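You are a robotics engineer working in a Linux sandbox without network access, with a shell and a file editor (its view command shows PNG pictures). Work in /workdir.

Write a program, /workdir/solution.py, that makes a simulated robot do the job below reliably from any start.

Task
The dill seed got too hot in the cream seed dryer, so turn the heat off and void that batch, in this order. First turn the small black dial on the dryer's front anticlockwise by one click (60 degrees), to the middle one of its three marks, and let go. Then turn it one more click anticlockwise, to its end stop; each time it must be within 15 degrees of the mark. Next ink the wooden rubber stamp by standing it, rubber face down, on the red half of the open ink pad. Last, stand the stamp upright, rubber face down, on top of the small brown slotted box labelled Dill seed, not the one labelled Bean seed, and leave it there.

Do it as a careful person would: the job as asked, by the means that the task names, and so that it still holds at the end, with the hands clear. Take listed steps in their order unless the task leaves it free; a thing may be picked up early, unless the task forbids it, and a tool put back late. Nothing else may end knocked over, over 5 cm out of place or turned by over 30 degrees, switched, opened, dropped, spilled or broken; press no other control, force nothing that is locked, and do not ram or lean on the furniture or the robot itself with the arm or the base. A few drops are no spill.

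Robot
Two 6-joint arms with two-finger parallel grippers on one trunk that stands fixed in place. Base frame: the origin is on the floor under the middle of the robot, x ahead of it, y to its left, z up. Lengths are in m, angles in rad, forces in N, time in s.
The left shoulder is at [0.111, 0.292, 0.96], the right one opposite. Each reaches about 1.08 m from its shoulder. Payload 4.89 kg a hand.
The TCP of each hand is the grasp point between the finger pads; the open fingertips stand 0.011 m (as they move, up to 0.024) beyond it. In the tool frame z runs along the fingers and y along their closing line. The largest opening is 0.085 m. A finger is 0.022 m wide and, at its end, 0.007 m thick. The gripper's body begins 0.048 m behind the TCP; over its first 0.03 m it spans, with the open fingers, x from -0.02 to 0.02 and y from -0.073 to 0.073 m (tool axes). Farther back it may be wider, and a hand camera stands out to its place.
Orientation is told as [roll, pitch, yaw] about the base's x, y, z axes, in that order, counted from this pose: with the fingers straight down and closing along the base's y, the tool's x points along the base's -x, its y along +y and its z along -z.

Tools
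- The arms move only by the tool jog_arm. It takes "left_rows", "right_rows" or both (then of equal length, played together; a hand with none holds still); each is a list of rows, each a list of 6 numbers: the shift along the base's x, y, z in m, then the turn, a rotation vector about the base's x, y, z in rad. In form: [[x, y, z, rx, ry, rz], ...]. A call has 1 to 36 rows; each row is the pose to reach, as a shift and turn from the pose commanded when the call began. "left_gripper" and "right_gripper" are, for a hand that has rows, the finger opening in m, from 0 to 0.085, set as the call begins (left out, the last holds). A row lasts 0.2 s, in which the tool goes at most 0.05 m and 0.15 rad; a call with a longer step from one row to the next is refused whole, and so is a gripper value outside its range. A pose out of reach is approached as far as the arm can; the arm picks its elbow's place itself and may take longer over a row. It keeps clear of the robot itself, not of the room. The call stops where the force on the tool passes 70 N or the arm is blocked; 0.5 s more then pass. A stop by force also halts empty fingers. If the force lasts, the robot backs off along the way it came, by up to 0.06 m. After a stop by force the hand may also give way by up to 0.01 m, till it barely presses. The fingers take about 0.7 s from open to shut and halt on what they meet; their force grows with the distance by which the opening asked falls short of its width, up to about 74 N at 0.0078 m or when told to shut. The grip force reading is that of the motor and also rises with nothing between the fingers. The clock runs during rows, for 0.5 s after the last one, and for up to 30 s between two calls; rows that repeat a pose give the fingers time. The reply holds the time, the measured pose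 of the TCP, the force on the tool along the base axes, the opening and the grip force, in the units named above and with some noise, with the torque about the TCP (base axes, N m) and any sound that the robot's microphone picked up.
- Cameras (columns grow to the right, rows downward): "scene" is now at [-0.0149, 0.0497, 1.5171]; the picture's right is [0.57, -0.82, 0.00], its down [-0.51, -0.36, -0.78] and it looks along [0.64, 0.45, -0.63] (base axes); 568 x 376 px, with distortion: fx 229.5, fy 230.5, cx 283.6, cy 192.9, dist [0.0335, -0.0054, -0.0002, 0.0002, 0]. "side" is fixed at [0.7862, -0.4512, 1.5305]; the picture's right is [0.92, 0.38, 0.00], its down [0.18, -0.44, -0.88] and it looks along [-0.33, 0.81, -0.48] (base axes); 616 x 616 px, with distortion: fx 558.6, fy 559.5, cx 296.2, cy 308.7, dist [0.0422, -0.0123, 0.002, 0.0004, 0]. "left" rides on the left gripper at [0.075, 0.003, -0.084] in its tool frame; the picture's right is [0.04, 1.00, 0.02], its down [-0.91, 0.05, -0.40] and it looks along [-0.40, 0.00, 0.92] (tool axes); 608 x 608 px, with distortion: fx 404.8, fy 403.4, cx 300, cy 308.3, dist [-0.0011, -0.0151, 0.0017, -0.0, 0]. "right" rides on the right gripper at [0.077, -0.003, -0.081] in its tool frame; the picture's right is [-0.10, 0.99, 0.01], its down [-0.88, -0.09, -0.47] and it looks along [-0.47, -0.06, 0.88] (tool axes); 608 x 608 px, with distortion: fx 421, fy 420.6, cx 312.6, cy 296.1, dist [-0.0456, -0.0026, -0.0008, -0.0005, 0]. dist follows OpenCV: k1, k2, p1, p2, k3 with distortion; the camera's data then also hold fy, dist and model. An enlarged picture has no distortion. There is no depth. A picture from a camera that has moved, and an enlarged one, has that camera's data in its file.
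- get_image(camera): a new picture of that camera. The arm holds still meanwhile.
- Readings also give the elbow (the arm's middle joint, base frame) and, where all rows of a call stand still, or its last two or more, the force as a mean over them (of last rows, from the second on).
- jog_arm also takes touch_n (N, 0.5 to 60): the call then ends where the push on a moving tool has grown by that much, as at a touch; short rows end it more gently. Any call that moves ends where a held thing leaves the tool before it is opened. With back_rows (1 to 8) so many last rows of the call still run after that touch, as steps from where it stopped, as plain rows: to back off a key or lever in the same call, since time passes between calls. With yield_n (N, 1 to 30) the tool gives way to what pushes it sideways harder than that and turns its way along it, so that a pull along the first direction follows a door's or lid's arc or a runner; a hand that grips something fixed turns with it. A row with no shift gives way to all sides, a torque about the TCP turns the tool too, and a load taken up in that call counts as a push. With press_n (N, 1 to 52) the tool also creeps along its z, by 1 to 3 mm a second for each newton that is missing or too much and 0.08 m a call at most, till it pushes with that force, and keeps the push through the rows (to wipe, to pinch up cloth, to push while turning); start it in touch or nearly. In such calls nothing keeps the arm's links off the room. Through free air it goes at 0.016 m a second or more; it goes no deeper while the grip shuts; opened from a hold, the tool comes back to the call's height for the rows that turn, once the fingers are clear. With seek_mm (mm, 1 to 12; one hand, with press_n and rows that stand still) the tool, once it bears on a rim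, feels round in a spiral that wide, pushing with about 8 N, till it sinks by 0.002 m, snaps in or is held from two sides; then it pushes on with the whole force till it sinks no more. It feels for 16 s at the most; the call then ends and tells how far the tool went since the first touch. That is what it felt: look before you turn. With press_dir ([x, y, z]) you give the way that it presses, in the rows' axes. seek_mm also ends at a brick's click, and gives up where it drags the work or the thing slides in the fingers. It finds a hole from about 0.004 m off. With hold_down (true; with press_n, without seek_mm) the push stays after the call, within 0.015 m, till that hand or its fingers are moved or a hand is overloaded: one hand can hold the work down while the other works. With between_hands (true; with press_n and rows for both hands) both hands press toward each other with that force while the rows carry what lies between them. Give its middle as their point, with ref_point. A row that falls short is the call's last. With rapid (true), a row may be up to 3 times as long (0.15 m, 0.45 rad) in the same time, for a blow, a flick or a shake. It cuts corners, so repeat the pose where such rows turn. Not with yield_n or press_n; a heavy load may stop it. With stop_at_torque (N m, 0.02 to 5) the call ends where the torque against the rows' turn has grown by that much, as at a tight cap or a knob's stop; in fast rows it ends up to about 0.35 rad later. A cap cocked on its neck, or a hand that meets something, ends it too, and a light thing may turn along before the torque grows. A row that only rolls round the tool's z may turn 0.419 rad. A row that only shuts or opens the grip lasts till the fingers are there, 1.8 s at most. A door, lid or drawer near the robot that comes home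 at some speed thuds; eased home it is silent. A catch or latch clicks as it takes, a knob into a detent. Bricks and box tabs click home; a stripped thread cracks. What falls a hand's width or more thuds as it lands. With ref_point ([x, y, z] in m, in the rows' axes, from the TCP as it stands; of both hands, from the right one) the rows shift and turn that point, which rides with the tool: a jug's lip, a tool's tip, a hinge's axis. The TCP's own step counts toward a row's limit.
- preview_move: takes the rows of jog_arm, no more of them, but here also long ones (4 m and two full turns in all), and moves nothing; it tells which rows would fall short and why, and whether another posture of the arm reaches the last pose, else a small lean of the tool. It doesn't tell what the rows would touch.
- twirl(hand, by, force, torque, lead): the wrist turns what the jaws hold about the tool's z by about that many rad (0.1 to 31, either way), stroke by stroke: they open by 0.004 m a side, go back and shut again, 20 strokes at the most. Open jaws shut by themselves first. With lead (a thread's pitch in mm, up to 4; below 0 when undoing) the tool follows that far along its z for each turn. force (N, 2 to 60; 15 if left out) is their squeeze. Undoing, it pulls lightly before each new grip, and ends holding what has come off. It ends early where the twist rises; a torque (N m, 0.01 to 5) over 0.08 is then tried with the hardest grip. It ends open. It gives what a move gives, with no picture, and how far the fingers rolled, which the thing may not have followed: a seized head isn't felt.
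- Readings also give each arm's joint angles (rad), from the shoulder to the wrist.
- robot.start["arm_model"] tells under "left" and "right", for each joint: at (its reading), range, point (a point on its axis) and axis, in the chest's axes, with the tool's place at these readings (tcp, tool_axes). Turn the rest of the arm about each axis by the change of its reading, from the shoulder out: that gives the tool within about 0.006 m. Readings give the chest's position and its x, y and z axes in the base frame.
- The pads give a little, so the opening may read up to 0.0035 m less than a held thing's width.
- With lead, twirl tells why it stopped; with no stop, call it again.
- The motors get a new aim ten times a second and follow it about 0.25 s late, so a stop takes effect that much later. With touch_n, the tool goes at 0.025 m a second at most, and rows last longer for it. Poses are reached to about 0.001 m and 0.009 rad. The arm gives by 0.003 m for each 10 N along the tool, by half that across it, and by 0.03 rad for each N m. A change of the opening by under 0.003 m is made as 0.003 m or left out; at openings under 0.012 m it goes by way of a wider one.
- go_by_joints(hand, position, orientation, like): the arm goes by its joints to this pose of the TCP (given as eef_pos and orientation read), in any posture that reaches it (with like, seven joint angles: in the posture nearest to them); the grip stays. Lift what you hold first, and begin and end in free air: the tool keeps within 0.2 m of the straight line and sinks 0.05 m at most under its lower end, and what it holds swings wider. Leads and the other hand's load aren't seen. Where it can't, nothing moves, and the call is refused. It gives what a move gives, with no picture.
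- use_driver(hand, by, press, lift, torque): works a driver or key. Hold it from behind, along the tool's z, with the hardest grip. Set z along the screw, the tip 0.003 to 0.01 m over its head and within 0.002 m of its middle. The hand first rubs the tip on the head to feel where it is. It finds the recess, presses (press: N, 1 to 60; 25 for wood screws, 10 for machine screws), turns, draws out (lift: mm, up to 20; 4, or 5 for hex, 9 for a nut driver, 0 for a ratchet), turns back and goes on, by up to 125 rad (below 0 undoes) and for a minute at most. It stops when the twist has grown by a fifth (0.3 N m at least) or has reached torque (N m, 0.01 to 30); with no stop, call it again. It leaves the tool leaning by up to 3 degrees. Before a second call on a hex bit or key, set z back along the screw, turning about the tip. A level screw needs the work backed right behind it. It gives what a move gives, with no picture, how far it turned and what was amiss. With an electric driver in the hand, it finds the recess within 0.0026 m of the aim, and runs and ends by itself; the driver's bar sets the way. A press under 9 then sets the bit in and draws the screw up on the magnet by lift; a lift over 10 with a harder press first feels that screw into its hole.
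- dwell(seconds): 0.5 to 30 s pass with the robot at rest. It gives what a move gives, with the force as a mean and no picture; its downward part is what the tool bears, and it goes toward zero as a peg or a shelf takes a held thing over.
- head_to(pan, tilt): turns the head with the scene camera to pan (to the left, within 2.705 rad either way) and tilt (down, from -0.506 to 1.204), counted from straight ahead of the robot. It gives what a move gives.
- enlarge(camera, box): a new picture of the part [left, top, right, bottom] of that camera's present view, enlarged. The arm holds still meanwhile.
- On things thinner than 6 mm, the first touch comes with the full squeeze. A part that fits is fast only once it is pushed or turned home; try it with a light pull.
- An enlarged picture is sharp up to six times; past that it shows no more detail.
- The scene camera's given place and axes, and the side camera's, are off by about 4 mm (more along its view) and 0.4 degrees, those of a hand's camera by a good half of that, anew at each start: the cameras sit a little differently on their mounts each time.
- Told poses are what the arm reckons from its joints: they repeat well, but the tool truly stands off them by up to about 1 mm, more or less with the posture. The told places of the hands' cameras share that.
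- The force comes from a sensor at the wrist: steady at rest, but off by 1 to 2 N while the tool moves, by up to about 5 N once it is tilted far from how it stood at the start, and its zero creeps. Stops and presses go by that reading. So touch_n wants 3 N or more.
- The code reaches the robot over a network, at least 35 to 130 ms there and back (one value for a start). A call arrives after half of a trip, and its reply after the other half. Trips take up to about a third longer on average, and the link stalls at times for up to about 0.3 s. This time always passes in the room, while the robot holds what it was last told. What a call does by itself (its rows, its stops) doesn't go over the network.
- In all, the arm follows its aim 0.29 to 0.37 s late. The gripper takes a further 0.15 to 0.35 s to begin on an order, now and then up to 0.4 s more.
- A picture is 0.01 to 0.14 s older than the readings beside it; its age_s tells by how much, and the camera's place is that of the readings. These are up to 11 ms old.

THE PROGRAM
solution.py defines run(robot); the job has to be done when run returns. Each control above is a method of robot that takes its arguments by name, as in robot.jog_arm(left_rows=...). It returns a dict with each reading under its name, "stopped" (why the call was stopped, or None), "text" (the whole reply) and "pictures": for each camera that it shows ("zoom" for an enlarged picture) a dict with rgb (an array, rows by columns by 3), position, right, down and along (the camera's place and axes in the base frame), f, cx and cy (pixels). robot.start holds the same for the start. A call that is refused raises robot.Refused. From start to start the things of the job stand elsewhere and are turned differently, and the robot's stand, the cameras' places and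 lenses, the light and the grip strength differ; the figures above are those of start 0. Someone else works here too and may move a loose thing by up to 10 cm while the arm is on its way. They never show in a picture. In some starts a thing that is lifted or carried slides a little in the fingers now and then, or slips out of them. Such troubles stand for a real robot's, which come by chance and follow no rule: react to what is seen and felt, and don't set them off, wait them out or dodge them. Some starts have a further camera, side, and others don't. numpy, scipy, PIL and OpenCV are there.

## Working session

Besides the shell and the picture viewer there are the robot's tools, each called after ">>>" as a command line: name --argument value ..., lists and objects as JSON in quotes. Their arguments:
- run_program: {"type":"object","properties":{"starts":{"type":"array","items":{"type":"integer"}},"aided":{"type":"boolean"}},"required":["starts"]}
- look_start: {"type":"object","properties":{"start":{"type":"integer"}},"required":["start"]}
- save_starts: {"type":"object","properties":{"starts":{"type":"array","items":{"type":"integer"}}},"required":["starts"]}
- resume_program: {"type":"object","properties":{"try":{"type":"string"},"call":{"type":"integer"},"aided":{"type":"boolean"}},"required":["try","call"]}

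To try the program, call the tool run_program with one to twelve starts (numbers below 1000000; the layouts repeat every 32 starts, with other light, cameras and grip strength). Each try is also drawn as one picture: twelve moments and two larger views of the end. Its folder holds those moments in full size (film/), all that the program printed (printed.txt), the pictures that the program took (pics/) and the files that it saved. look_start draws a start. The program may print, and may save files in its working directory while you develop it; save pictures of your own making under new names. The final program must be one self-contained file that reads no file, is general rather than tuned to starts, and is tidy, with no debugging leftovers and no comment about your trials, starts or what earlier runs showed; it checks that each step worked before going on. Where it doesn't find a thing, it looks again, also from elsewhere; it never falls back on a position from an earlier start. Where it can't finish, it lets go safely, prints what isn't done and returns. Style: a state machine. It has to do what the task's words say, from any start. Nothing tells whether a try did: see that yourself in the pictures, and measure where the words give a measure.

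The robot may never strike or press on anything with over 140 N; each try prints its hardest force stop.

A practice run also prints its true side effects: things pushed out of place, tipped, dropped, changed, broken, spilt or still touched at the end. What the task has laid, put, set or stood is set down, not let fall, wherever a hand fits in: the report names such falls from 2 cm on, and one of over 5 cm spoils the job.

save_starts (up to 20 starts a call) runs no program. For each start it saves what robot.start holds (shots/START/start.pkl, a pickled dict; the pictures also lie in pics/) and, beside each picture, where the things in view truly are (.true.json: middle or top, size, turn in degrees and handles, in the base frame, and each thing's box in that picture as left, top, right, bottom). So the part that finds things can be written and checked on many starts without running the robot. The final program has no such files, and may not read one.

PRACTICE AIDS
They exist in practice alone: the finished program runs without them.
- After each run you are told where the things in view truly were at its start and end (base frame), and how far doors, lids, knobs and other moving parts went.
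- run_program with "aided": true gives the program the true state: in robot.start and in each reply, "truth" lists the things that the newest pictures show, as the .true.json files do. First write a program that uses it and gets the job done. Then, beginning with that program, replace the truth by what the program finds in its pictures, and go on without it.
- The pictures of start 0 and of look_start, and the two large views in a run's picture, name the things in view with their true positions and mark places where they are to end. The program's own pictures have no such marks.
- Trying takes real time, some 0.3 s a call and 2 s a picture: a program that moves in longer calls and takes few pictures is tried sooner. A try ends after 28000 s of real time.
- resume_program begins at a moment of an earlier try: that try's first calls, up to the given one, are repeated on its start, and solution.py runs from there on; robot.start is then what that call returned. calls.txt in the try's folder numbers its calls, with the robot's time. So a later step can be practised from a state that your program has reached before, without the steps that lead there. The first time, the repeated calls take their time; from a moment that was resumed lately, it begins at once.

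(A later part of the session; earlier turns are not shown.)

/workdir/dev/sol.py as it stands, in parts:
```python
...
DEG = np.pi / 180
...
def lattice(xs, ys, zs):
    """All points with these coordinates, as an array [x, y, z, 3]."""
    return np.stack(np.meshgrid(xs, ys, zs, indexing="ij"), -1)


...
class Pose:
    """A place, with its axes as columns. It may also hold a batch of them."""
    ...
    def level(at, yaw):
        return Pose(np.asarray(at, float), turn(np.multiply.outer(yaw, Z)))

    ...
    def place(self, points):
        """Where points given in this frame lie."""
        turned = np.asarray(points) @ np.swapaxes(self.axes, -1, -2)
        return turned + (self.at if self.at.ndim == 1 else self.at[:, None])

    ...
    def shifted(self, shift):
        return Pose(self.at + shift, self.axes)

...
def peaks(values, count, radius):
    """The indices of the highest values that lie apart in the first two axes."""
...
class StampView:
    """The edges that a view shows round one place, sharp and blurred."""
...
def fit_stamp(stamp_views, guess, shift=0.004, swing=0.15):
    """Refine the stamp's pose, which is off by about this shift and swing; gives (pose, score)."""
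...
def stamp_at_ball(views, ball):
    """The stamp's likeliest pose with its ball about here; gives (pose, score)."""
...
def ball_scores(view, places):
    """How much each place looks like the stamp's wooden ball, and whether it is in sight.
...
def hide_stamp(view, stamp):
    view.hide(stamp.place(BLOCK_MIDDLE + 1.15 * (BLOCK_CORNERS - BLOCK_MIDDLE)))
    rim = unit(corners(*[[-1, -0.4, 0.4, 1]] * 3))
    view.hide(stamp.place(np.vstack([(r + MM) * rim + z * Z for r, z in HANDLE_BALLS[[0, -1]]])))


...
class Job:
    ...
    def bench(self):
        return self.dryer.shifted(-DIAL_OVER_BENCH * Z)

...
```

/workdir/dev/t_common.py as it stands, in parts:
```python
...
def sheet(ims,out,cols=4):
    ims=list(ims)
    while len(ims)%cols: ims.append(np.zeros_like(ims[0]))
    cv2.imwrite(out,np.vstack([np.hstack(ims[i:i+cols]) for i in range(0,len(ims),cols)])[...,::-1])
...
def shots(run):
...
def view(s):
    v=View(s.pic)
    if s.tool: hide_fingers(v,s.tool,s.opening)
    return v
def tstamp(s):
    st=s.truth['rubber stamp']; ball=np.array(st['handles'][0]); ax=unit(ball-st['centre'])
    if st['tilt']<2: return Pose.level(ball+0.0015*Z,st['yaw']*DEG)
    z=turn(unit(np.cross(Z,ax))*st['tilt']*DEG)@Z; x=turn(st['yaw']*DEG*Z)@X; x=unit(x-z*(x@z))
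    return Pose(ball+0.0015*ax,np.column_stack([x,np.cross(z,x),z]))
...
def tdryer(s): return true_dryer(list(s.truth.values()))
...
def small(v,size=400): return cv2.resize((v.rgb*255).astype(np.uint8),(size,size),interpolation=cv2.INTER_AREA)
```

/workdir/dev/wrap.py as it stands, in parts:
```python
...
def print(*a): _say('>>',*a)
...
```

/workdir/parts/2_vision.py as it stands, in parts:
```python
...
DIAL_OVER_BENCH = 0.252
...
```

>>> run_program --starts '[1,38,44,15,17,18,19,10]' --aided true

```text
start 1: the program ran to its end; ended at 407 s after 149 calls; force stops 0; side effects: none; picture: runs/007_start1/film.png
truly, at the start (base frame, m): seed dryer heat dial middle [0.702, 0.489, 1.119], turned to 60.0 degrees (shut -60.0, open 60.0); rubber stamp middle [0.724, 0.007, 0.906], turned -166.0 degrees; ink pad top [0.685, -0.184, 0.881], turned -74.0 degrees; seed drying box middle [0.649, 0.275, 0.882], turned 30.0 degrees
truly, at the end (base frame, m): seed dryer heat dial middle [0.702, 0.489, 1.119], turned to -59.7 degrees (shut -60.0, open 60.0); rubber stamp middle [0.641, 0.266, 0.936], turned -149.0 degrees; ink pad top [0.685, -0.184, 0.881], turned -74.0 degrees; seed drying box middle [0.649, 0.275, 0.882], turned 30.0 degrees
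truly, parts that move: seed dryer heat dial turns from -60 (shut) to 60 (open) degrees: 60 at the start, -59.7 to 60 on the way, -59.7 at the end; seed dryer start key slides from 0 (shut) to 3 (open) mm: -0 at the start, -0 to -0 on the way, -0 at the end; seed dryer door turns from 0 (shut) to 100 (open) degrees: 0 at the start, 0 to 0 on the way, 0 at the end; disc polisher start key slides from 0 (shut) to 3 (open) mm: -0 at the start, -0 to -0 on the way, -0 at the end; disc polisher lid turns from 0 (shut) to 95 (open) degrees: -0 at the start, -0 to -0 on the way, -0 at the end; tape eraser erase key slides from 0 (shut) to 3 (open) mm: -0 at the start, -0 to -0 on the way, -0 at the end
The job is done. cpu 162

start 38: the program ran to its end; ended at 237 s after 89 calls; force stops 0; side effects: none; picture: runs/007_start38/film.png
truly, at the start (base frame, m): seed dryer heat dial middle [0.768, -0.246, 1.113], turned to 60.0 degrees (shut -60.0, open 60.0); rubber stamp middle [0.292, -0.598, 0.9], turned -31.0 degrees; ink pad top [0.194, -0.758, 0.875], turned -61.0 degrees; seed drying box middle [0.406, -0.542, 0.876], turned 60.0 degrees; seed dryer start key middle [0.628, -0.396, 1.113], slid to -0.0 (shut 0.0, open 0.003)
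truly, at the end (base frame, m): seed dryer heat dial middle [0.768, -0.246, 1.113], turned to -59.4 degrees (shut -60.0, open 60.0); rubber stamp middle [0.404, -0.545, 0.93], turned -120.0 degrees; ink pad top [0.194, -0.758, 0.875], turned -61.0 degrees; seed drying box middle [0.408, -0.543, 0.876], turned 60.0 degrees; seed dryer start key middle [0.628, -0.396, 1.113], slid to -0.0 (shut 0.0, open 0.003); disc polisher start key middle [0.499, -0.649, 0.903], slid to -0.0 (shut 0.0, open 0.003)
truly, parts that move: seed dryer heat dial turns from -60 (shut) to 60 (open) degrees: 60 at the start, -59.4 to 60 on the way, -59.4 at the end; seed dryer start key slides from 0 (shut) to 3 (open) mm: -0 at the start, -0 to -0 on the way, -0 at the end; disc polisher start key slides from 0 (shut) to 3 (open) mm: -0 at the start, -0 to -0 on the way, -0 at the end; seed dryer door turns from 0 (shut) to 100 (open) degrees: 0 at the start, 0 to 0 on the way, 0 at the end; disc polisher lid turns from 0 (shut) to 95 (open) degrees: -0 at the start, -0 to -0 on the way, -0 at the end; tape eraser erase key slides from 0 (shut) to 3 (open) mm: -0 at the start, -0 to -0 on the way, -0 at the end; badge press arm turns from 0 (shut) to 32 (open) degrees: -0 at the start, -0 to -0 on the way, -0 at the end
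The job is done. cpu 98

start 44: the program ran to its end; ended at 253 s after 89 calls; force stops 0; side effects: none; picture: runs/007_start44/film.png
truly, at the start (base frame, m): seed dryer heat dial middle [0.764, 0.424, 1.112], turned to 60.0 degrees (shut -60.0, open 60.0); rubber stamp middle [0.735, -0.131, 0.899], turned -70.0 degrees; ink pad top [0.711, -0.334, 0.874], turned 37.0 degrees; seed drying box middle [0.739, -0.026, 0.875], turned 12.0 degrees
truly, at the end (base frame, m): seed dryer heat dial middle [0.764, 0.424, 1.112], turned to -60.0 degrees (shut -60.0, open 60.0); rubber stamp middle [0.739, -0.028, 0.929], turned -168.0 degrees; ink pad top [0.71, -0.334, 0.874], turned 37.0 degrees; seed drying box middle [0.739, -0.026, 0.875], turned 12.0 degrees
truly, parts that move: seed dryer heat dial turns from -60 (shut) to 60 (open) degrees: 60 at the start, -60 to 60 on the way, -60 at the end; seed dryer start key slides from 0 (shut) to 3 (open) mm: -0 at the start, -0 to -0 on the way, -0 at the end; seed dryer door turns from 0 (shut) to 100 (open) degrees: 0 at the start, 0 to 0 on the way, 0 at the end; disc polisher start key slides from 0 (shut) to 3 (open) mm: -0 at the start, -0 to -0 on the way, -0 at the end; disc polisher lid turns from 0 (shut) to 95 (open) degrees: -0 at the start, -0 to -0 on the way, -0 at the end; tape eraser erase key slides from 0 (shut) to 3 (open) mm: -0 at the start, -0 to -0 on the way, -0 at the end; badge press arm turns from 0 (shut) to 32 (open) degrees: -0 at the start, -0 to -0 on the way, -0 at the end
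The job is done. cpu 105

start 15: the program ran to its end; ended at 499 s after 163 calls; force stops 0; side effects: none; picture: runs/007_start15/film.png
truly, at the start (base frame, m): seed dryer heat dial middle [0.837, 0.319, 1.108], turned to 60.0 degrees (shut -60.0, open 60.0); rubber stamp middle [0.676, -0.247, 0.895], turned 100.0 degrees; ink pad top [0.683, -0.401, 0.87], turned 58.0 degrees; seed drying box middle [0.714, -0.118, 0.871], turned -107.0 degrees
truly, at the end (base frame, m): seed dryer heat dial middle [0.837, 0.319, 1.108], turned to -60.0 degrees (shut -60.0, open 60.0); rubber stamp middle [0.715, -0.122, 0.925], turned 73.0 degrees; ink pad top [0.683, -0.401, 0.87], turned 58.0 degrees; seed drying box middle [0.714, -0.118, 0.871], turned -107.0 degrees
truly, parts that move: seed dryer heat dial turns from -60 (shut) to 60 (open) degrees: 60 at the start, -60 to 60 on the way, -60 at the end; seed dryer start key slides from 0 (shut) to 3 (open) mm: -0 at the start, -0 to -0 on the way, -0 at the end; seed dryer door turns from 0 (shut) to 100 (open) degrees: 0 at the start, 0 to 0 on the way, 0 at the end; disc polisher start key slides from 0 (shut) to 3 (open) mm: -0 at the start, -0 to -0 on the way, -0 at the end; disc polisher lid turns from 0 (shut) to 95 (open) degrees: -0 at the start, -0 to -0 on the way, -0 at the end; tape eraser erase key slides from 0 (shut) to 3 (open) mm: -0 at the start, -0 to -0 on the way, -0 at the end; badge press arm turns from 0 (shut) to 32 (open) degrees: -0 at the start, -0 to -0 on the way, -0 at the end
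Setback in CHECK_STAMP: the stamp is not where it was last seen
Setback in CHECK_STAMP: the stamp is not where it was last seen
Setback in CHECK_STAMP: the stamp is not where it was last seen
The job is done. cpu 262

start 17: the program ran to its end; ended at 1429 s after 450 calls; force stops 0; side effects: none; picture: runs/007_start17/film.png
truly, at the start (base frame, m): seed dryer heat dial middle [0.388, 0.773, 1.105], turned to 60.0 degrees (shut -60.0, open 60.0); rubber stamp middle [0.662, 0.263, 0.892], turned 115.0 degrees; ink pad top [0.8, 0.178, 0.867], turned -60.0 degrees; seed drying box middle [0.608, 0.392, 0.868], turned -137.0 degrees; seed dryer start key middle [0.523, 0.618, 1.105], slid to -0.0 (shut 0.0, open 0.003); flashlight middle [0.433, 0.635, 0.958], turned 39.0 degrees; seed dryer door middle [0.468, 0.7, 0.966], turned to 0.0 degrees (shut 0.0, open 100.0)
truly, at the end (base frame, m): seed dryer heat dial middle [0.388, 0.773, 1.105], turned to -59.4 degrees (shut -60.0, open 60.0); rubber stamp middle [0.8, 0.179, 0.906], turned 120.0 degrees; ink pad top [0.8, 0.178, 0.867], turned -60.0 degrees; seed drying box middle [0.608, 0.392, 0.868], turned -137.0 degrees; seed dryer start key middle [0.523, 0.619, 1.105], slid to -0.0 (shut 0.0, open 0.003); flashlight middle [0.433, 0.635, 0.958], turned 39.0 degrees; seed dryer door middle [0.468, 0.7, 0.966], turned to 0.0 degrees (shut 0.0, open 100.0); seed dryer middle [0.571, 0.788, 0.996], turned -51.0 degrees
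truly, parts that move: seed dryer heat dial turns from -60 (shut) to 60 (open) degrees: 60 at the start, -59.4 to 60 on the way, -59.4 at the end; seed dryer start key slides from 0 (shut) to 3 (open) mm: -0 at the start, -0 to -0 on the way, -0 at the end; seed dryer door turns from 0 (shut) to 100 (open) degrees: 0 at the start, 0 to 0 on the way, 0 at the end; disc polisher start key slides from 0 (shut) to 3 (open) mm: -0 at the start, -0 to -0 on the way, -0 at the end; disc polisher lid turns from 0 (shut) to 95 (open) degrees: -0 at the start, -0 to -0 on the way, -0 at the end; tape eraser erase key slides from 0 (shut) to 3 (open) mm: -0 at the start, -0 to -0 on the way, -0 at the end; badge press arm turns from 0 (shut) to 32 (open) degrees: -0 at the start, -0 to -0 on the way, -0 at the end
Not done: stand the stamp on the Dill seed box cpu 548

start 18: the program ran to its end; ended at 245 s after 91 calls; force stops 0; side effects: none; picture: runs/007_start18/film.png
truly, at the start (base frame, m): seed dryer heat dial middle [0.777, 0.43, 1.122], turned to 60.0 degrees (shut -60.0, open 60.0); rubber stamp middle [0.782, -0.144, 0.909], turned -107.0 degrees; ink pad top [0.733, -0.319, 0.884], turned 24.0 degrees; seed drying box middle [0.746, -0.034, 0.885], turned 25.0 degrees
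truly, at the end (base frame, m): seed dryer heat dial middle [0.777, 0.43, 1.122], turned to -59.5 degrees (shut -60.0, open 60.0); rubber stamp middle [0.745, -0.033, 0.939], turned -154.0 degrees; ink pad top [0.733, -0.319, 0.884], turned 24.0 degrees; seed drying box middle [0.746, -0.034, 0.885], turned 25.0 degrees
truly, parts that move: seed dryer heat dial turns from -60 (shut) to 60 (open) degrees: 60 at the start, -59.5 to 60 on the way, -59.5 at the end; seed dryer start key slides from 0 (shut) to 3 (open) mm: -0 at the start, -0 to -0 on the way, -0 at the end; seed dryer door turns from 0 (shut) to 100 (open) degrees: 0 at the start, 0 to 0 on the way, 0 at the end; disc polisher start key slides from 0 (shut) to 3 (open) mm: -0 at the start, -0 to -0 on the way, -0 at the end; disc polisher lid turns from 0 (shut) to 95 (open) degrees: -0 at the start, -0 to -0 on the way, -0 at the end; tape eraser erase key slides from 0 (shut) to 3 (open) mm: -0 at the start, -0 to -0 on the way, -0 at the end; badge press arm turns from 0 (shut) to 32 (open) degrees: -0 at the start, -0 to -0 on the way, -0 at the end
The job is done. cpu 96

start 19: the program ran to its end; ended at 252 s after 91 calls; force stops 0; side effects: none; picture: runs/007_start19/film.png
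truly, at the start (base frame, m): seed dryer heat dial middle [0.274, 0.84, 1.106], turned to 60.0 degrees (shut -60.0, open 60.0); rubber stamp middle [0.677, 0.442, 0.893], turned 156.0 degrees; ink pad top [0.699, 0.201, 0.868], turned -34.0 degrees; seed drying box middle [0.578, 0.509, 0.869], turned 148.0 degrees; seed dryer start key middle [0.422, 0.698, 1.106], slid to -0.0 (shut 0.0, open 0.003)
truly, at the end (base frame, m): seed dryer heat dial middle [0.274, 0.84, 1.106], turned to -59.8 degrees (shut -60.0, open 60.0); rubber stamp middle [0.578, 0.509, 0.923], turned 147.0 degrees; ink pad top [0.699, 0.201, 0.868], turned -34.0 degrees; seed drying box middle [0.578, 0.509, 0.869], turned 148.0 degrees; seed dryer start key middle [0.422, 0.698, 1.106], slid to -0.0 (shut 0.0, open 0.003); seed dryer door middle [0.36, 0.774, 0.966], turned to 0.0 degrees (shut 0.0, open 100.0); seed drying box middle [0.448, 0.555, 0.869], turned -45.0 degrees; seed dryer middle [0.455, 0.871, 0.996], turned -45.0 degrees
truly, parts that move: seed dryer heat dial turns from -60 (shut) to 60 (open) degrees: 60 at the start, -59.8 to 60 on the way, -59.8 at the end; seed dryer start key slides from 0 (shut) to 3 (open) mm: -0 at the start, -0 to -0 on the way, -0 at the end; seed dryer door turns from 0 (shut) to 100 (open) degrees: 0 at the start, 0 to 0 on the way, 0 at the end; disc polisher start key slides from 0 (shut) to 3 (open) mm: -0 at the start, -0 to -0 on the way, -0 at the end; disc polisher lid turns from 0 (shut) to 95 (open) degrees: -0 at the start, -0 to -0 on the way, -0 at the end; tape eraser erase key slides from 0 (shut) to 3 (open) mm: -0 at the start, -0 to -0 on the way, -0 at the end; badge press arm turns from 0 (shut) to 32 (open) degrees: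 -0 at the start, -0 to -0 on the way, -0 at the end
The job is done. cpu 105

start 10: the program ran to its end; ended at 240 s after 85 calls; force stops 0; side effects: none; picture: runs/007_start10/film.png
truly, at the start (base frame, m): seed dryer heat dial middle [0.771, 0.428, 1.119], turned to 60.0 degrees (shut -60.0, open 60.0); rubber stamp middle [0.691, -0.159, 0.906], turned -96.0 degrees; ink pad top [0.721, -0.242, 0.881], turned -166.0 degrees; seed drying box middle [0.698, -0.045, 0.882], turned -140.0 degrees
truly, at the end (base frame, m): seed dryer heat dial middle [0.771, 0.428, 1.119], turned to -59.9 degrees (shut -60.0, open 60.0); rubber stamp middle [0.696, -0.048, 0.936], turned -139.0 degrees; ink pad top [0.721, -0.242, 0.881], turned -166.0 degrees; seed drying box middle [0.698, -0.045, 0.882], turned -140.0 degrees
truly, parts that move: seed dryer heat dial turns from -60 (shut) to 60 (open) degrees: 60 at the start, -59.9 to 60 on the way, -59.9 at the end; seed dryer start key slides from 0 (shut) to 3 (open) mm: -0 at the start, -0 to -0 on the way, -0 at the end; seed dryer door turns from 0 (shut) to 100 (open) degrees: 0 at the start, 0 to 0 on the way, 0 at the end; disc polisher start key slides from 0 (shut) to 3 (open) mm: -0 at the start, -0 to -0 on the way, -0 at the end; disc polisher lid turns from 0 (shut) to 95 (open) degrees: -0 at the start, -0 to -0 on the way, -0 at the end; tape eraser erase key slides from 0 (shut) to 3 (open) mm: -0 at the start, -0 to -0 on the way, -0 at the end; badge press arm turns from 0 (shut) to 32 (open) degrees: -0 at the start, -0 to -0 on the way, -0 at the end
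The job is done. cpu 97
```

```bash
cd /workdir && sed -n 1,110p runs/007_start17/trace.txt | cut -c1-170
```

```text
FIND_DRYER #0 left t 0.0 op 0.0851 0.0 F [0. 0. 0.]
    find_panel #1 (0.7, [0.4, 3.2, 0.2]) 2.0s
MEASURE_DIAL #1 left t 0.0 op 0.0851 0.0 F [0. 0. 0.]
    fit_dial #10 (0.66, [-0.6, 0.7, -0.3]) 7.0s
    read_dial #10 (60, 0.96, 60.0) 0.3s
    fit_dial #10 (0.75, [1.1, 0.3, -0.1]) 6.8s
CHECK_DIAL #10 left t 19.3 op 0.0851 0.1 F [ 0.4 -2.4 -1. ]
    read_dial #11 (60, 0.98, 60.0) 0.2s
TURN_DIAL #11 left t 19.3 op 0.0851 0.1 F [ 0.4 -2.4 -1. ]
    heard: click
CHECK_DIAL #17 left t 47.7 op 0.0851 0.0 F [1.1 0.  0.3]
    read_dial #18 (2, 0.97, 0.0) 0.3s
>> Done: turn the dial to its middle mark.
TURN_DIAL #18 left t 47.7 op 0.0851 0.0 F [1.1 0.  0.3]
    heard: click
CHECK_DIAL #24 left t 62.5 op 0.0849 0.1 F [1.8 1.4 0.7]
    read_dial #25 (-60, 0.94, -59.4) 0.3s
>> Done: turn the dial to its end stop.
SURVEY_BENCH #27 left t 70.0 op 0.0849 0.1 F [-0.9 -0.1 -0.1]
    find_stamp #33 (0.57, 'err [-0.4, 1.9, -1.4] tilt 1/0 dyaw 0') 12.7s
    find_tops #33 ('pad', [(0.89, [-1, 2, 0])]) 10.4s
    find_tops #33 ('box', [(0.94, [-74, 85, 0]), (0.93, [-1, 2, 0])]) 12.7s
READ_LABELS #33 left t 76.9 op 0.0849 0.1 F [-0.5  0.2  0.3]
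    read_label #36 Bean 0.0s
    read_label #39 Dill 0.0s
CHECK_STAMP #39 left t 111.8 op 0.0849 0.1 F [-0.8 -0.3  0.1]
    find_stamp #45 (0.6, 'err [-0.3, 1.2, -0.5] tilt 2/0 dyaw 0') 3.2s
PICK_STAMP #45 left t 119.7 op 0.0849 0.0 F [-0.7 -0.6 -0.7]
    plan_pick #45 ('left', [0.0, 0.0, 40.0]) 0.2s
    stamp_in_place #47 (True, 0.64, 'err [-0.0, 1.1, -1.1] tilt 1/0 dyaw -0')
    stamp_in_place #49 (True, 0.62, 'err [-0.5, 0.8, -0.5] tilt 2/0 dyaw -0')
CARRY_STAMP #50 left t 131.9 op 0.0313 52.7 F [-0.5 -0.4  1.7]
CHECK_HOVER #51 left t 137.1 op 0.0313 53.1 F [-0.4 -0.1  0. ]
    track_stamp #52 ('steady', 'err [0.4, 1.1, -0.6] tilt 0/0 dyaw 1') 0.8s
CARRY_STAMP #52 left t 137.1 op 0.0313 53.1 F [-0.4 -0.1  0. ]
CHECK_HOVER #53 left t 140.1 op 0.0313 52.4 F [-1.  -0.3 -0.7]
    track_stamp #54 ('steady', 'err [0.7, 0.7, -0.2] tilt 0/0 dyaw 1') 0.8s
    find_tops #54 ('pad', [(0.81, [0, 1, 0])]) 1.2s
    spot_target #54 (True, 0.93, [0, 1, 0])
STAND_STAMP #54 left t 140.1 op 0.0313 52.4 F [-1.  -0.3 -0.7]
   stop: stopped in row 25 (left hand): the force on the tool changed by as much as was asked; the 
    track_stamp #57 ('steady', 'err [0.8, 0.9, -0.6] tilt 0/0 dyaw 1') 0.8s
CHECK_STAMP #59 left t 153.8 op 0.052 0.0 F [-0.4 -0.2  0. ]
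    find_stamp #65 (0.61, 'err [0.7, 2.5, -1.2] tilt 4/0 dyaw 0') 10.7s
    find_tops #65 ('pad', [(0.81, [-1, 2, 0])]) 3.5s
    spot_target #65 (True, 0.93, [-1, 2, 0])
>> Done: ink the stamp on the pad.
PICK_STAMP #65 left t 160.3 op 0.0851 0.1 F [ 0.3 -0.5  0.1]
    plan_pick #65 ('left', [0.0, 0.0, 74.0]) 0.2s
    stamp_in_place #67 (True, 0.6, 'err [0.3, 3.0, -2.7] tilt 1/0 dyaw 1')
    stamp_in_place #69 (True, 0.63, 'err [-0.9, 2.1, -1.9] tilt 1/0 dyaw 0')
CARRY_STAMP #70 left t 184.1 op 0.0299 51.9 F [-1.  -0.5  0.8]
CHECK_HOVER #71 left t 188.3 op 0.0304 52.1 F [-0.2 -0.7  0.1]
    track_stamp #72 ('steady', 'err [1.4, 1.1, -1.5] tilt 0/0 dyaw -0') 0.8s
CARRY_STAMP #72 left t 188.3 op 0.0304 52.1 F [-0.2 -0.7  0.1]
CHECK_HOVER #73 left t 192.8 op 0.0299 52.3 F [-1.  -0.5 -0.7]
    track_stamp #74 ('steady', 'err [2.2, -0.2, -0.9] tilt 1/0 dyaw -0') 0.8s
CARRY_STAMP #74 left t 192.8 op 0.0299 52.3 F [-1.  -0.5 -0.7]
CHECK_HOVER #75 left t 196.4 op 0.0304 52.2 F [-0.1 -0.2 -0.3]
    track_stamp #76 ('steady', 'err [1.8, -0.2, -1.4] tilt 0/0 dyaw -0') 0.8s
    find_tops #76 ('box', [(0.9, [-73, 83, 0])]) 1.4s
    spot_target #76 (False, 0.64, [-1, 2, 0])
FIND_TARGET #76 left t 196.4 op 0.0304 52.2 F [-0.1 -0.2 -0.3]
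    track_stamp #78 ('steady', 'err [1.8, -0.2, -1.4] tilt 0/0 dyaw 0') 0.8s
    find_tops #78 ('box', [(0.9, [-73, 83, 0])]) 1.5s
    spot_target #78 (False, 0.65, [-1, 2, 0])
    track_stamp #80 ('steady', 'err [0.8, -1.9, -1.4] tilt 0/0 dyaw -0') 0.9s
    find_tops #80 ('box', [(0.9, [-71, 81, 0])]) 1.8s
    spot_target #80 (False, 0.57, [-1, 2, 0])
    track_stamp #82 ('steady', 'err [1.1, 1.7, -1.3] tilt 0/0 dyaw -0') 0.9s
    find_tops #82 ('box', [(0.91, [-75, 84, 0]), (0.82, [-1, 1, 0])]) 2.1s
    spot_target #82 (True, 0.94, [-1, 1, 0])
CARRY_STAMP #82 left t 215.7 op 0.0304 51.9 F [-0.7 -0.7 -0.5]
CHECK_HOVER #83 left t 223.0 op 0.0304 51.8 F [-1.  -0.2 -0.5]
    track_stamp #84 ('steady', 'err [2.6, -0.6, -1.4] tilt 0/0 dyaw -0') 0.9s
    find_tops #84 ('box', [(0.91, [-73, 83, 0])]) 1.6s
    spot_target #84 (False, 0.62, [-1, 1, 0])
FIND_TARGET #84 left t 223.0 op 0.0304 51.8 F [-1.  -0.2 -0.5]
    track_stamp #86 ('steady', 'err [2.6, -0.6, -1.5] tilt 0/0 dyaw -0') 0.8s
    find_tops #86 ('box', [(0.91, [-73, 83, 0])]) 1.6s
    spot_target #86 (False, 0.64, [-1, 1, 0])
    track_stamp #88 ('steady', 'err [0.2, -2.4, -0.8] tilt 0/0 dyaw -0') 0.8s
    find_tops #88 ('box', [(0.9, [-72, 81, 0])]) 1.6s
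    spot_target #88 (False, 0.58, [-1, 1, 0])
    track_stamp #90 ('steady', 'err [1.8, 1.8, -1.4] tilt 0/0 dyaw -1') 0.8s
    find_tops #90 ('box', [(0.91, [-74, 83, 0]), (0.82, [-1, 1, 0])]) 2.0s
    spot_target #90 (True, 0.94, [-1, 1, 0])
CARRY_STAMP #90 left t 242.6 op 0.0304 52.4 F [-0.2 -0.2 -0.4]
CHECK_HOVER #91 left t 249.8 op 0.0308 51.8 F [-0.1 -0.7 -0.4]
    track_stamp #92 ('steady', 'err [2.0, -1.0, -0.6] tilt 0/0 dyaw -0') 0.8s
    find_tops #92 ('box', [(0.91, [-73, 83, 0])]) 1.5s
    spot_target #92 (False, 0.63, [-1, 1, 0])
FIND_TARGET #92 left t 249.8 op 0.0308 51.8 F [-0.1 -0.7 -0.4]
    track_stamp #94 ('steady', 'err [2.0, -1.0, -0.6] tilt 0/0 dyaw -0') 0.8s
    find_tops #94 ('box', [(0.91, [-73, 83, 0])]) 1.5s
    spot_target #94 (False, 0.63, [-1, 1, 0])
    track_stamp #96 ('steady', 'err [0.5, -2.6, -0.7] tilt 0/0 dyaw -0') 0.8s
    find_tops #96 ('box', [(0.9, [-71, 81, 0])]) 1.5s
    spot_target #96 (False, 0.57, [-1, 1, 0])
    track_stamp #98 ('steady', 'err [1.0, 2.2, -0.9] tilt 0/0 dyaw -0') 0.8s
    find_tops #98 ('box', [(0.91, [-75, 84, 0]), (0.83, [-1, 1, 0])]) 1.9s
    spot_target #98 (True, 0.95, [-1, 1, 0])
CARRY_STAMP #98 left t 268.9 op 0.0299 52.6 F [-0.7 -0.1 -0.4]
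CHECK_HOVER #99 left t 276.0 op 0.0299 51.9 F [-0.3 -0.2 -0.2]
    track_stamp #100 ('steady', 'err [2.5, -0.3, -0.6] tilt 0/0 dyaw 0') 0.8s
    find_tops #100 ('box', [(0.9, [-73, 83, 0])]) 1.4s
    spot_target #100 (False, 0.63, [-1, 1, 0])
FIND_TARGET #100 left t 276.0 op 0.0299 51.9 F [-0.3 -0.2 -0.2]
    track_stamp #102 ('steady', 'err [2.5, -0.3, -0.6] tilt 0/0 dyaw 0') 0.9s
    find_tops #102 ('box', [(0.9, [-73, 83, 0])]) 1.5s
```

```bash
cd /workdir && sed -n '/SURVEY_BENCH/,$p' runs/007_start15/trace.txt | cut -c1-170 | sed 's/ op .*//' | head -90; echo ------; sed -n '/SURVEY_BENCH/,$p' runs/007_start1/trace.txt | cut -c1-170 | sed 's/ F .*//' | head -120
```

```text
SURVEY_BENCH #29 left t 73.2
    find_stamp #35 (0.41, 'err [24.1, -260.7, -13.4] tilt 54/0 dyaw -22') 13.7s
    find_tops #35 ('pad', [(0.87, [2, -4, 1])]) 9.8s
    find_tops #35 ('box', [(0.95, [11, 119, 1]), (0.94, [2, -3, 1])]) 11.9s
READ_LABELS #35 right t 81.9
    read_label #38 Bean 0.0s
    read_label #41 Dill 0.0s
CHECK_STAMP #41 right t 117.2
    find_stamp #47 (0.35, 'err [-82.8, -134.0, 32.1] tilt 68/0 dyaw -28') 11.3s
>> Setback in CHECK_STAMP: the stamp is not where it was last seen
RECOVER #47 right t 126.5
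WITHDRAW #47 right t 126.5
SURVEY_BENCH #49 right t 142.3
    find_stamp #55 (0.39, 'err [26.8, -262.6, -17.2] tilt 56/0 dyaw -25') 12.6s
    find_tops #55 ('pad', [(0.87, [2, -4, 1])]) 9.6s
    find_tops #55 ('box', [(0.95, [11, 119, 1]), (0.94, [3, -3, 1])]) 11.6s
READ_LABELS #55 right t 151.0
    read_label #58 Bean 0.0s
    read_label #61 Dill 0.0s
CHECK_STAMP #61 right t 186.3
    find_stamp #67 (0.36, 'err [-81.9, -135.6, 32.9] tilt 58/0 dyaw -79') 10.7s
>> Setback in CHECK_STAMP: the stamp is not where it was last seen
RECOVER #67 right t 195.6
WITHDRAW #67 right t 195.6
SURVEY_BENCH #69 right t 210.8
    find_stamp #75 (0.4, 'err [24.0, -259.5, -13.3] tilt 59/0 dyaw -27') 12.5s
    find_tops #75 ('pad', [(0.87, [2, -4, 1])]) 9.9s
    find_tops #75 ('box', [(0.95, [11, 119, 1]), (0.94, [2, -4, 1])]) 11.5s
READ_LABELS #75 right t 219.5
    read_label #78 Bean 0.0s
    read_label #81 Dill 0.0s
CHECK_STAMP #81 right t 254.8
    find_stamp #87 (0.37, 'err [-80.5, -109.1, 29.2] tilt 71/0 dyaw -25') 11.0s
>> Setback in CHECK_STAMP: the stamp is not where it was last seen
RECOVER #87 right t 264.1
WITHDRAW #87 right t 264.1
SURVEY_BENCH #89 right t 279.6
    find_stamp #95 (0.4, 'err [34.9, -271.3, -32.0] tilt 61/0 dyaw -27') 12.6s
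    find_tops #95 ('pad', [(0.87, [2, -4, 1])]) 9.6s
    find_tops #95 ('box', [(0.95, [11, 119, 1]), (0.94, [2, -3, 1])]) 11.7s
READ_LABELS #95 right t 288.3
    read_label #98 Bean 0.0s
    read_label #101 Dill 0.0s
CHECK_STAMP #101 right t 323.6
    find_stamp #107 (0.39, 'err [-78.9, -124.1, 17.1] tilt 66/0 dyaw -37') 10.8s
CHECK_STAMP #107 right t 332.9
    find_stamp #113 (0.53, 'err [3.2, -4.8, -2.6] tilt 2/0 dyaw -1') 11.0s
CHECK_STAMP #113 right t 352.3
    find_stamp #119 (0.52, 'err [2.3, -4.0, -0.0] tilt 2/0 dyaw -0') 10.8s
PICK_STAMP #119 right t 371.9
    plan_pick #119 ('right', [0.0, 0.0, 10.0]) 0.2s
    stamp_in_place #121 (True, 0.54, 'err [3.4, -2.5, -1.2] tilt 2/0 dyaw -2')
    stamp_in_place #123 (True, 0.56, 'err [5.2, -2.7, -4.2] tilt 2/0 dyaw 0')
CARRY_STAMP #124 right t 392.2
CHECK_HOVER #125 right t 396.8
    track_stamp #126 ('steady', 'err [0.9, -0.6, 0.7] tilt 0/0 dyaw -0') 0.8s
CARRY_STAMP #126 right t 396.8
CHECK_HOVER #127 right t 399.8
    track_stamp #128 ('steady', 'err [1.1, -0.9, 1.0] tilt 1/1 dyaw -0') 0.8s
    find_tops #128 ('pad', [(0.83, [1, -4, 1])]) 1.1s
    spot_target #128 (True, 0.95, [1, -4, 1])
STAND_STAMP #128 right t 399.8
   stop: stopped in row 25 (right hand): the force on the tool changed by as much as was asked; the
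    track_stamp #131 ('steady', 'err [0.6, -0.5, -0.0] tilt 0/0 dyaw 0') 0.7s
CHECK_STAMP #133 right t 413.6
    find_stamp #139 (0.55, 'err [1.7, -3.5, 0.8] tilt 1/0 dyaw -1') 10.5s
    find_tops #139 ('pad', [(0.82, [2, -4, 1])]) 3.4s
    spot_target #139 (True, 0.94, [2, -4, 1])
>> Done: ink the stamp on the pad.
PICK_STAMP #139 right t 421.5
    plan_pick #139 ('right', [-0.0, 0.0, -18.0]) 0.2s
    stamp_in_place #141 (True, 0.57, 'err [1.6, -4.0, -1.9] tilt 3/0 dyaw 1')
    stamp_in_place #143 (True, 0.57, 'err [0.9, -3.1, 0.0] tilt 2/0 dyaw -1')
CARRY_STAMP #144 right t 445.2
CHECK_HOVER #145 right t 449.6
    track_stamp #146 ('steady', 'err [3.0, 0.4, 1.4] tilt 0/0 dyaw -2') 0.8s
CARRY_STAMP #146 right t 449.6
CHECK_HOVER #147 right t 454.2
    track_stamp #148 ('steady', 'err [2.9, -0.3, 1.3] tilt 0/0 dyaw -1') 0.8s
CARRY_STAMP #148 right t 454.2
CHECK_HOVER #149 right t 457.9
    track_stamp #150 ('steady', 'err [3.4, 0.6, 1.1] tilt 0/0 dyaw -1') 0.7s
    find_tops #150 ('box', [(0.92, [11, 119, 1]), (0.72, [4, -3, 1])]) 1.6s
    spot_target #150 (True, 0.85, [4, -3, 1])
STAND_STAMP #150 right t 457.9
   stop: stopped in row 16 (right hand): the force on the tool changed by as much as was asked; the
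    track_stamp #153 ('steady', 'err [3.0, 0.5, 0.4] tilt 0/0 dyaw -2') 0.9s
CHECK_STAMP #155 right t 470.6
    find_stamp #161 (0.52, 'err [1.0, -3.4, 1.1] tilt 3/0 dyaw -1') 10.8s
    find_tops #161 ('box', [(0.95, [12, 119, 1]), (0.8, [2, -3, 1])]) 4.6s
------
SURVEY_BENCH #27 left t 70.2 op 0.0848 0.0
    find_stamp #33 (0.61, 'at [0.725, 0.005, 0.926] tilt 1 yaw 14') 13.3s
    find_tops #33 ('pad', [(0.9, [1, -2, -1])]) 9.8s
    find_tops #33 ('box', [(0.95, [16, -119, -1]), (0.95, [2, -2, -1])]) 11.6s
READ_LABELS #33 right t 79.4 op 0.0852 0.0
    read_label #36 Bean 0.0s
    read_label #39 Dill 0.0s
CHECK_STAMP #39 right t 114.0 op 0.0852 0.1
    find_stamp #45 (0.66, 'at [0.725, 0.005, 0.927] tilt 1 yaw 14') 3.3s
PICK_STAMP #45 right t 122.5 op 0.0852 0.0
    plan_pick #45 ('right', [0.0, 0.0, 44.0]) 0.2s
    stamp_in_place #47 (True, 0.66, 'at [0.726, 0.007, 0.926] tilt 1 yaw 13')
    stamp_in_place #49 (True, 0.64, 'at [0.726, 0.007, 0.927] tilt 1 yaw 13')
CARRY_STAMP #50 right t 134.9 op 0.0312 59.0
CHECK_HOVER #51 right t 139.4 op 0.0312 59.0
    track_stamp #52 ('steady', 'at [0.703, -0.104, 0.973] tilt 0 yaw -36') 0.8s
CARRY_STAMP #52 right t 139.4 op 0.0312 59.0
CHECK_HOVER #53 right t 143.3 op 0.0312 59.8
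    track_stamp #54 ('steady', 'at [0.686, -0.186, 0.973] tilt 0 yaw -74') 0.7s
    find_tops #54 ('pad', [(0.78, [0, -3, -1])]) 1.2s
    spot_target #54 (True, 0.89, [0, -2, -1])
STAND_STAMP #54 right t 143.3 op 0.0312 59.8
   stop: stopped in row 25 (right hand): the force on the tool changed by as much as was asked; the
    track_stamp #57 ('steady', 'at [0.685, -0.185, 0.941] tilt 0 yaw -73') 0.8s
CHECK_STAMP #59 right t 157.0 op 0.0516 0.1
    find_stamp #65 (0.62, 'at [0.687, -0.186, 0.942] tilt 2 yaw 106') 5.6s
    find_tops #65 ('pad', [(0.79, [1, -2, -1])]) 3.4s
    spot_target #65 (True, 0.91, [1, -2, -1])
>> Done: ink the stamp on the pad.
PICK_STAMP #65 right t 165.4 op 0.0852 0.0
    plan_pick #65 ('right', [0.0, -15.0, -74.0]) 0.4s
    stamp_in_place #67 (True, 0.65, 'at [0.685, -0.188, 0.94] tilt 1 yaw 105')
    stamp_in_place #69 (True, 0.7, 'at [0.686, -0.19, 0.94] tilt 1 yaw 105')
CARRY_STAMP #70 right t 186.7 op 0.0312 65.6
CHECK_HOVER #71 right t 191.0 op 0.0308 67.2
    track_stamp #72 ('SLID', 'at [0.68, -0.074, 0.97] tilt 6 yaw 127') 0.8s
CARRY_STAMP #72 right t 191.0 op 0.0308 67.2
CHECK_HOVER #73 right t 195.5 op 0.0308 66.7
    track_stamp #74 ('steady', 'at [0.671, 0.041, 0.974] tilt 4 yaw 155') 0.8s
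CARRY_STAMP #74 right t 195.5 op 0.0308 66.7
CHECK_HOVER #75 right t 200.1 op 0.0308 66.9
    track_stamp #76 ('steady', 'err [4.8, -0.8, -3.7] tilt 2/2 dyaw -0') 0.9s
CARRY_STAMP #76 right t 200.1 op 0.0308 66.9
CHECK_HOVER #77 right t 204.7 op 0.0308 67.6
    track_stamp #78 ('steady', 'err [4.9, 0.7, -3.1] tilt 0/0 dyaw -0') 0.8s
    find_tops #78 ('box', [(0.82, [17, -119, -1])]) 1.6s
    spot_target #78 (False, 0.63, [2, -2, -1])
FIND_TARGET #78 right t 204.7 op 0.0308 67.6
    track_stamp #80 ('steady', 'err [4.0, 0.7, -3.0] tilt 0/0 dyaw -0') 0.8s
    find_tops #80 ('box', [(0.82, [17, -119, -1])]) 1.5s
    spot_target #80 (False, 0.63, [2, -2, -1])
    track_stamp #82 ('steady', 'err [3.1, -3.0, -3.2] tilt 0/0 dyaw -1') 0.9s
    find_tops #82 ('box', [(0.92, [16, -121, -1]), (0.75, [2, -3, -1])]) 1.8s
    spot_target #82 (True, 0.87, [2, -3, -1])
CARRY_STAMP #82 right t 214.8 op 0.0308 67.4
CHECK_HOVER #83 right t 221.9 op 0.0308 67.2
    track_stamp #84 ('steady', 'err [4.3, 1.0, -3.1] tilt 0/1 dyaw -1') 0.8s
    find_tops #84 ('box', [(0.83, [17, -119, -1])]) 1.5s
    spot_target #84 (False, 0.65, [2, -3, -1])
FIND_TARGET #84 right t 221.9 op 0.0308 67.2
    track_stamp #86 ('steady', 'err [4.3, 1.0, -3.1] tilt 0/1 dyaw -1') 0.9s
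    find_tops #86 ('box', [(0.83, [17, -119, -1])]) 1.6s
    spot_target #86 (False, 0.65, [2, -3, -1])
    track_stamp #88 ('steady', 'err [3.3, -3.2, -3.3] tilt 0/1 dyaw -0') 0.8s
    find_tops #88 ('box', [(0.92, [16, -121, -1]), (0.75, [2, -3, -1])]) 1.7s
    spot_target #88 (True, 0.87, [2, -3, -1])
CARRY_STAMP #88 right t 232.1 op 0.0308 66.6
CHECK_HOVER #89 right t 239.0 op 0.0308 67.0
    track_stamp #90 ('steady', 'err [4.1, 0.7, -3.0] tilt 0/1 dyaw 0') 0.8s
    find_tops #90 ('box', [(0.83, [17, -119, -1])]) 1.5s
    spot_target #90 (False, 0.64, [2, -3, -1])
FIND_TARGET #90 right t 239.0 op 0.0308 67.0
    track_stamp #92 ('steady', 'err [4.0, 0.8, -3.0] tilt 0/1 dyaw -0') 0.9s
    find_tops #92 ('box', [(0.83, [17, -119, -1])]) 1.5s
    spot_target #92 (False, 0.63, [2, -3, -1])
    track_stamp #94 ('steady', 'err [3.2, -3.0, -4.0] tilt 0/4 dyaw -1') 0.9s
    find_tops #94 ('box', [(0.91, [16, -121, -1]), (0.75, [2, -3, -1])]) 1.7s
    spot_target #94 (True, 0.87, [2, -3, -1])
CARRY_STAMP #94 right t 249.2 op 0.0308 67.2
CHECK_HOVER #95 right t 256.2 op 0.0308 67.5
    track_stamp #96 ('steady', 'err [4.4, 1.3, -4.0] tilt 0/4 dyaw -1') 0.7s
    find_tops #96 ('box', [(0.83, [18, -119, -1])]) 1.5s
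    spot_target #96 (False, 0.6, [2, -3, -1])
FIND_TARGET #96 right t 256.2 op 0.0308 67.5
    track_stamp #98 ('SLID', 'err [4.9, 2.0, -3.4] tilt 5/4 dyaw 0') 0.9s
    find_tops #98 ('box', [(0.83, [18, -119, -1])]) 1.5s
    spot_target #98 (True, 0.73, [3, 1, -1])
CARRY_STAMP #98 right t 259.9 op 0.0308 67.1
CHECK_HOVER #99 right t 263.9 op 0.0308 67.3
    track_stamp #100 ('steady', 'err [4.2, 2.6, -3.4] tilt 0/2 dyaw 1') 0.8s
    find_tops #100 ('box', [(0.81, [17, -119, -1])]) 1.4s
    spot_target #100 (False, 0.7, [3, 1, -1])
FIND_TARGET #100 right t 263.9 op 0.0308 67.3
    track_stamp #102 ('steady', 'err [4.2, 2.6, -3.3] tilt 0/2 dyaw 1') 0.8s
    find_tops #102 ('box', [(0.81, [18, -119, -1])]) 1.4s
    spot_target #102 (False, 0.7, [3, 1, -1])
    track_stamp #104 ('steady', 'err [4.3, -3.1, -3.0] tilt 0/1 dyaw 1') 0.8s
    find_tops #104 ('box', [(0.92, [16, -121, -1]), (0.78, [2, -3, -1])]) 1.9s
    spot_target #104 (True, 0.9, [2, -3, -1])
CARRY_STAMP #104 right t 273.8 op 0.0308 67.9
CHECK_HOVER #105 right t 280.8 op 0.0304 69.0
    track_stamp #106 ('steady', 'err [4.5, 1.0, -3.8] tilt 0/2 dyaw 2') 0.9s
    find_tops #106 ('box', [(0.81, [18, -118, -1])]) 1.4s
    spot_target #106 (False, 0.69, [2, -3, -1])
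FIND_TARGET #106 right t 280.8 op 0.0304 69.0
    track_stamp #108 ('steady', 'err [4.4, 1.0, -3.8] tilt 0/2 dyaw 1') 0.8s
    find_tops #108 ('box', [(0.81, [17, -119, -1])]) 1.4s
    spot_target #108 (False, 0.67, [2, -3, -1])
    track_stamp #110 ('steady', 'err [3.0, -3.1, -3.6] tilt 0/1 dyaw 2') 0.8s
    find_tops #110 ('box', [(0.92, [16, -121, -1]), (0.79, [2, -3, -1])]) 1.8s
    spot_target #110 (True, 0.91, [2, -3, -1])
CARRY_STAMP #110 right t 290.7 op 0.0304 69.3
CHECK_HOVER #111 right t 297.7 op 0.0304 69.1
    track_stamp #112 ('steady', 'err [3.9, 1.4, -3.6] tilt 0/2 dyaw 2') 0.7s
    find_tops #112 ('box', [(0.81, [17, -118, -1])]) 1.5s
    spot_target #112 (False, 0.66, [2, -3, -1])
FIND_TARGET #112 right t 297.7 op 0.0304 69.1
    track_stamp #114 ('steady', 'err [3.9, 1.5, -3.6] tilt 0/2 dyaw 2') 0.8s
    find_tops #114 ('box', [(0.81, [17, -118, -1])]) 1.6s
    spot_target #114 (False, 0.65, [2, -3, -1])
```

```bash
cd /workdir && cat > dev/t3.py <<'E'
from t_common import *
S=shots('007_start15'); ims=[]
for i in sorted(S):
    if 29<i<=35: ims.append(small(view(S[i]),500))
del S
S=shots('007_start17')
for i in (74,76,82):
    v=view(S[i]); hide_stamp(v,tstamp(S[i])); v.rgb=v.rgb*(0.6+0.4*v.open[...,None]); ims.append(small(v,500))
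sheet(ims,'/tmp/a.png',3)
E
cd dev && OMP_NUM_THREADS=1 python3 t3.py
```

```text
(no output)
```

View /tmp/a.png

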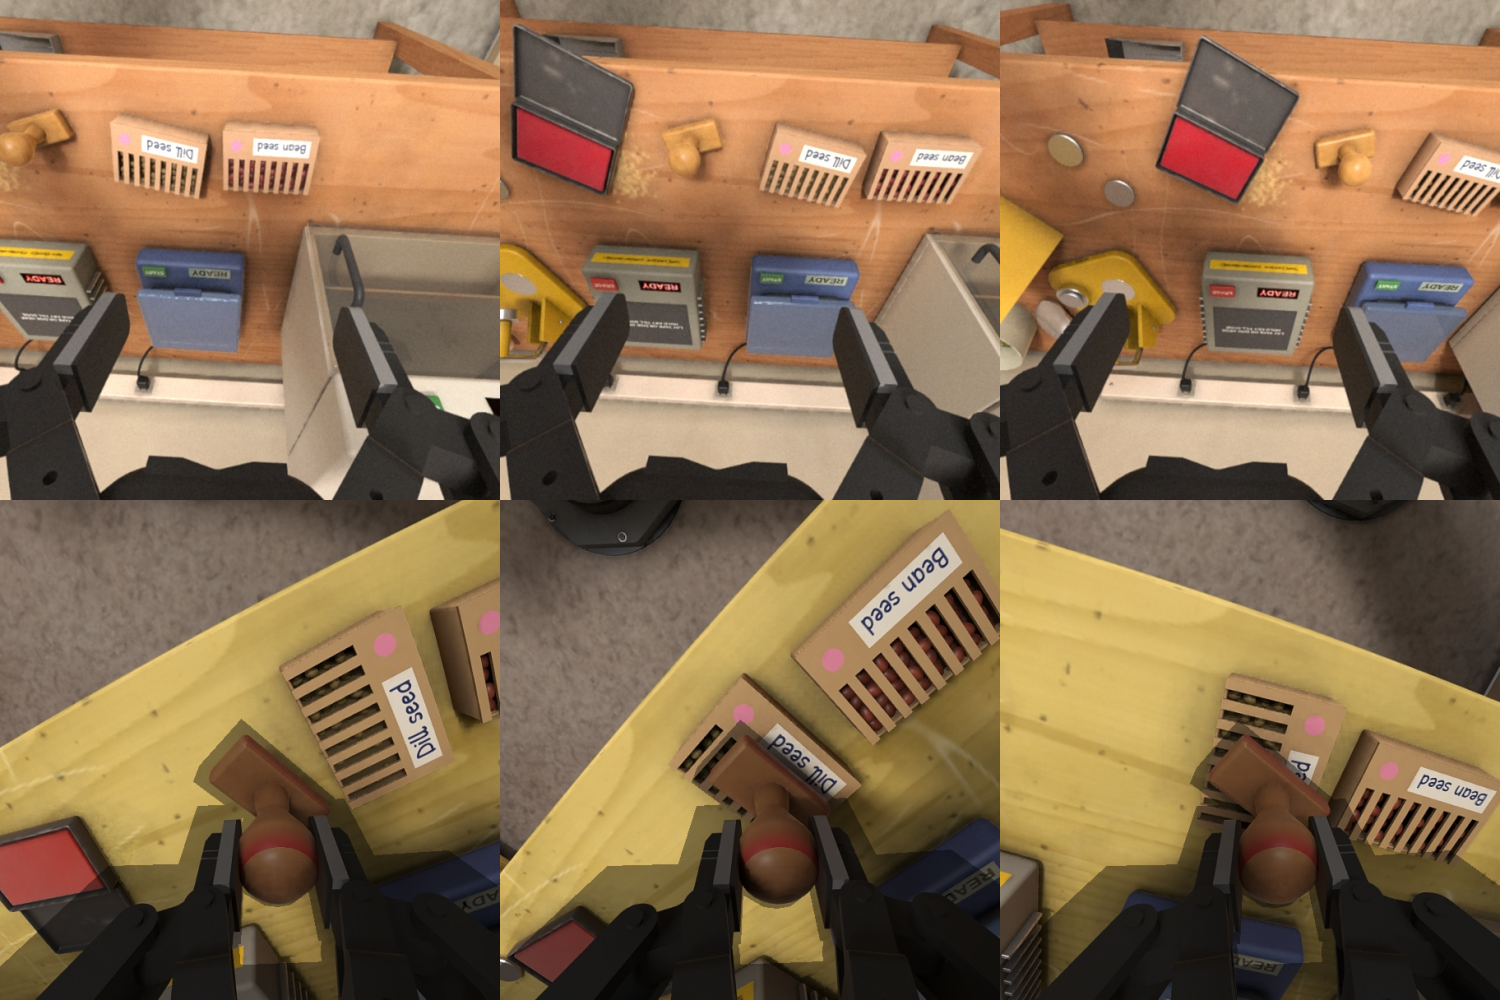

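```bash
cd /workdir && cat > dev/t3.py <<'E'
from t_common import *
S=shots('007_start15'); ss=[S[i] for i in sorted(S) if 29<i<=35]
views=[view(s) for s in ss]; bench=tdryer(ss[-1]).shifted(-DIAL_OVER_BENCH*Z); middle=bench@Pose.level([-0.04,-0.52,0],0); half=np.array([0.17,0.42])
t=tstamp(ss[-1])
places = middle.place(lattice(*(np.arange(-h, h, 0.002) for h in half),np.arange(0.012, 0.1, 0.004)))
per=[np.array(ball_scores(v, places)) for v in views]
scores,ins=sum(per); scores/=ins+0.5
for ix in peaks(scores,10,8):
    p,sc=stamp_at_ball(views,places[ix])
    print(round(float(scores[ix]),2),[round(float(p_[0][ix]),2) for p_ in per],(places[ix]-t.at)*1000,round(float(sc),2),round(p.tilt/DEG))
print(fit_stamp([StampView(v,t.at) for v in views],t))
E
cd dev && OMP_NUM_THREADS=1 python3 t3.py
```

```text
0.51 [0.0, 0.0, 0.76] [  19.2 -254.9   -6.5] 0.39 54
0.5 [0.0, -0.0, 0.76] [  35.2 -273.   -34.5] 0.38 63
0.48 [0.0, 0.0, 0.72] [ -35.2 -288.6   -2.5] 0.36 46
0.46 [0.0, 0.0, 0.69] [ -20.5 -316.6  -38.5] 0.38 44
0.41 [0.0, 0.0, 0.62] [   1.1 -238.6   21.5] 0.36 64
0.39 [0.0, 0.0, 0.58] [ -48.4 -264.9   29.5] 0.28 105
0.37 [0.2, 0.55, 0.49] [ 3.2 -5.2 -2.5] 0.53 2
0.31 [0.0, 0.17, 0.36] [  52.6 -279.1  -50.5] 0.33 124
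0.31 [0.41, 0.37, 0.0] [ 18.  216.6 -34.5] 0.33 71
0.29 [0.39, 0.33, 0.29] [  5.8  99.3 -38.5] 0.3 57
(Pose(at=array([ 0.7, -0.3,  0.9]), axes=array([[-0.2, -1. , -0. ],
       [ 1. , -0.2,  0. ],
       [-0. , -0. ,  1. ]])), np.float64(0.5122599173129818))
```

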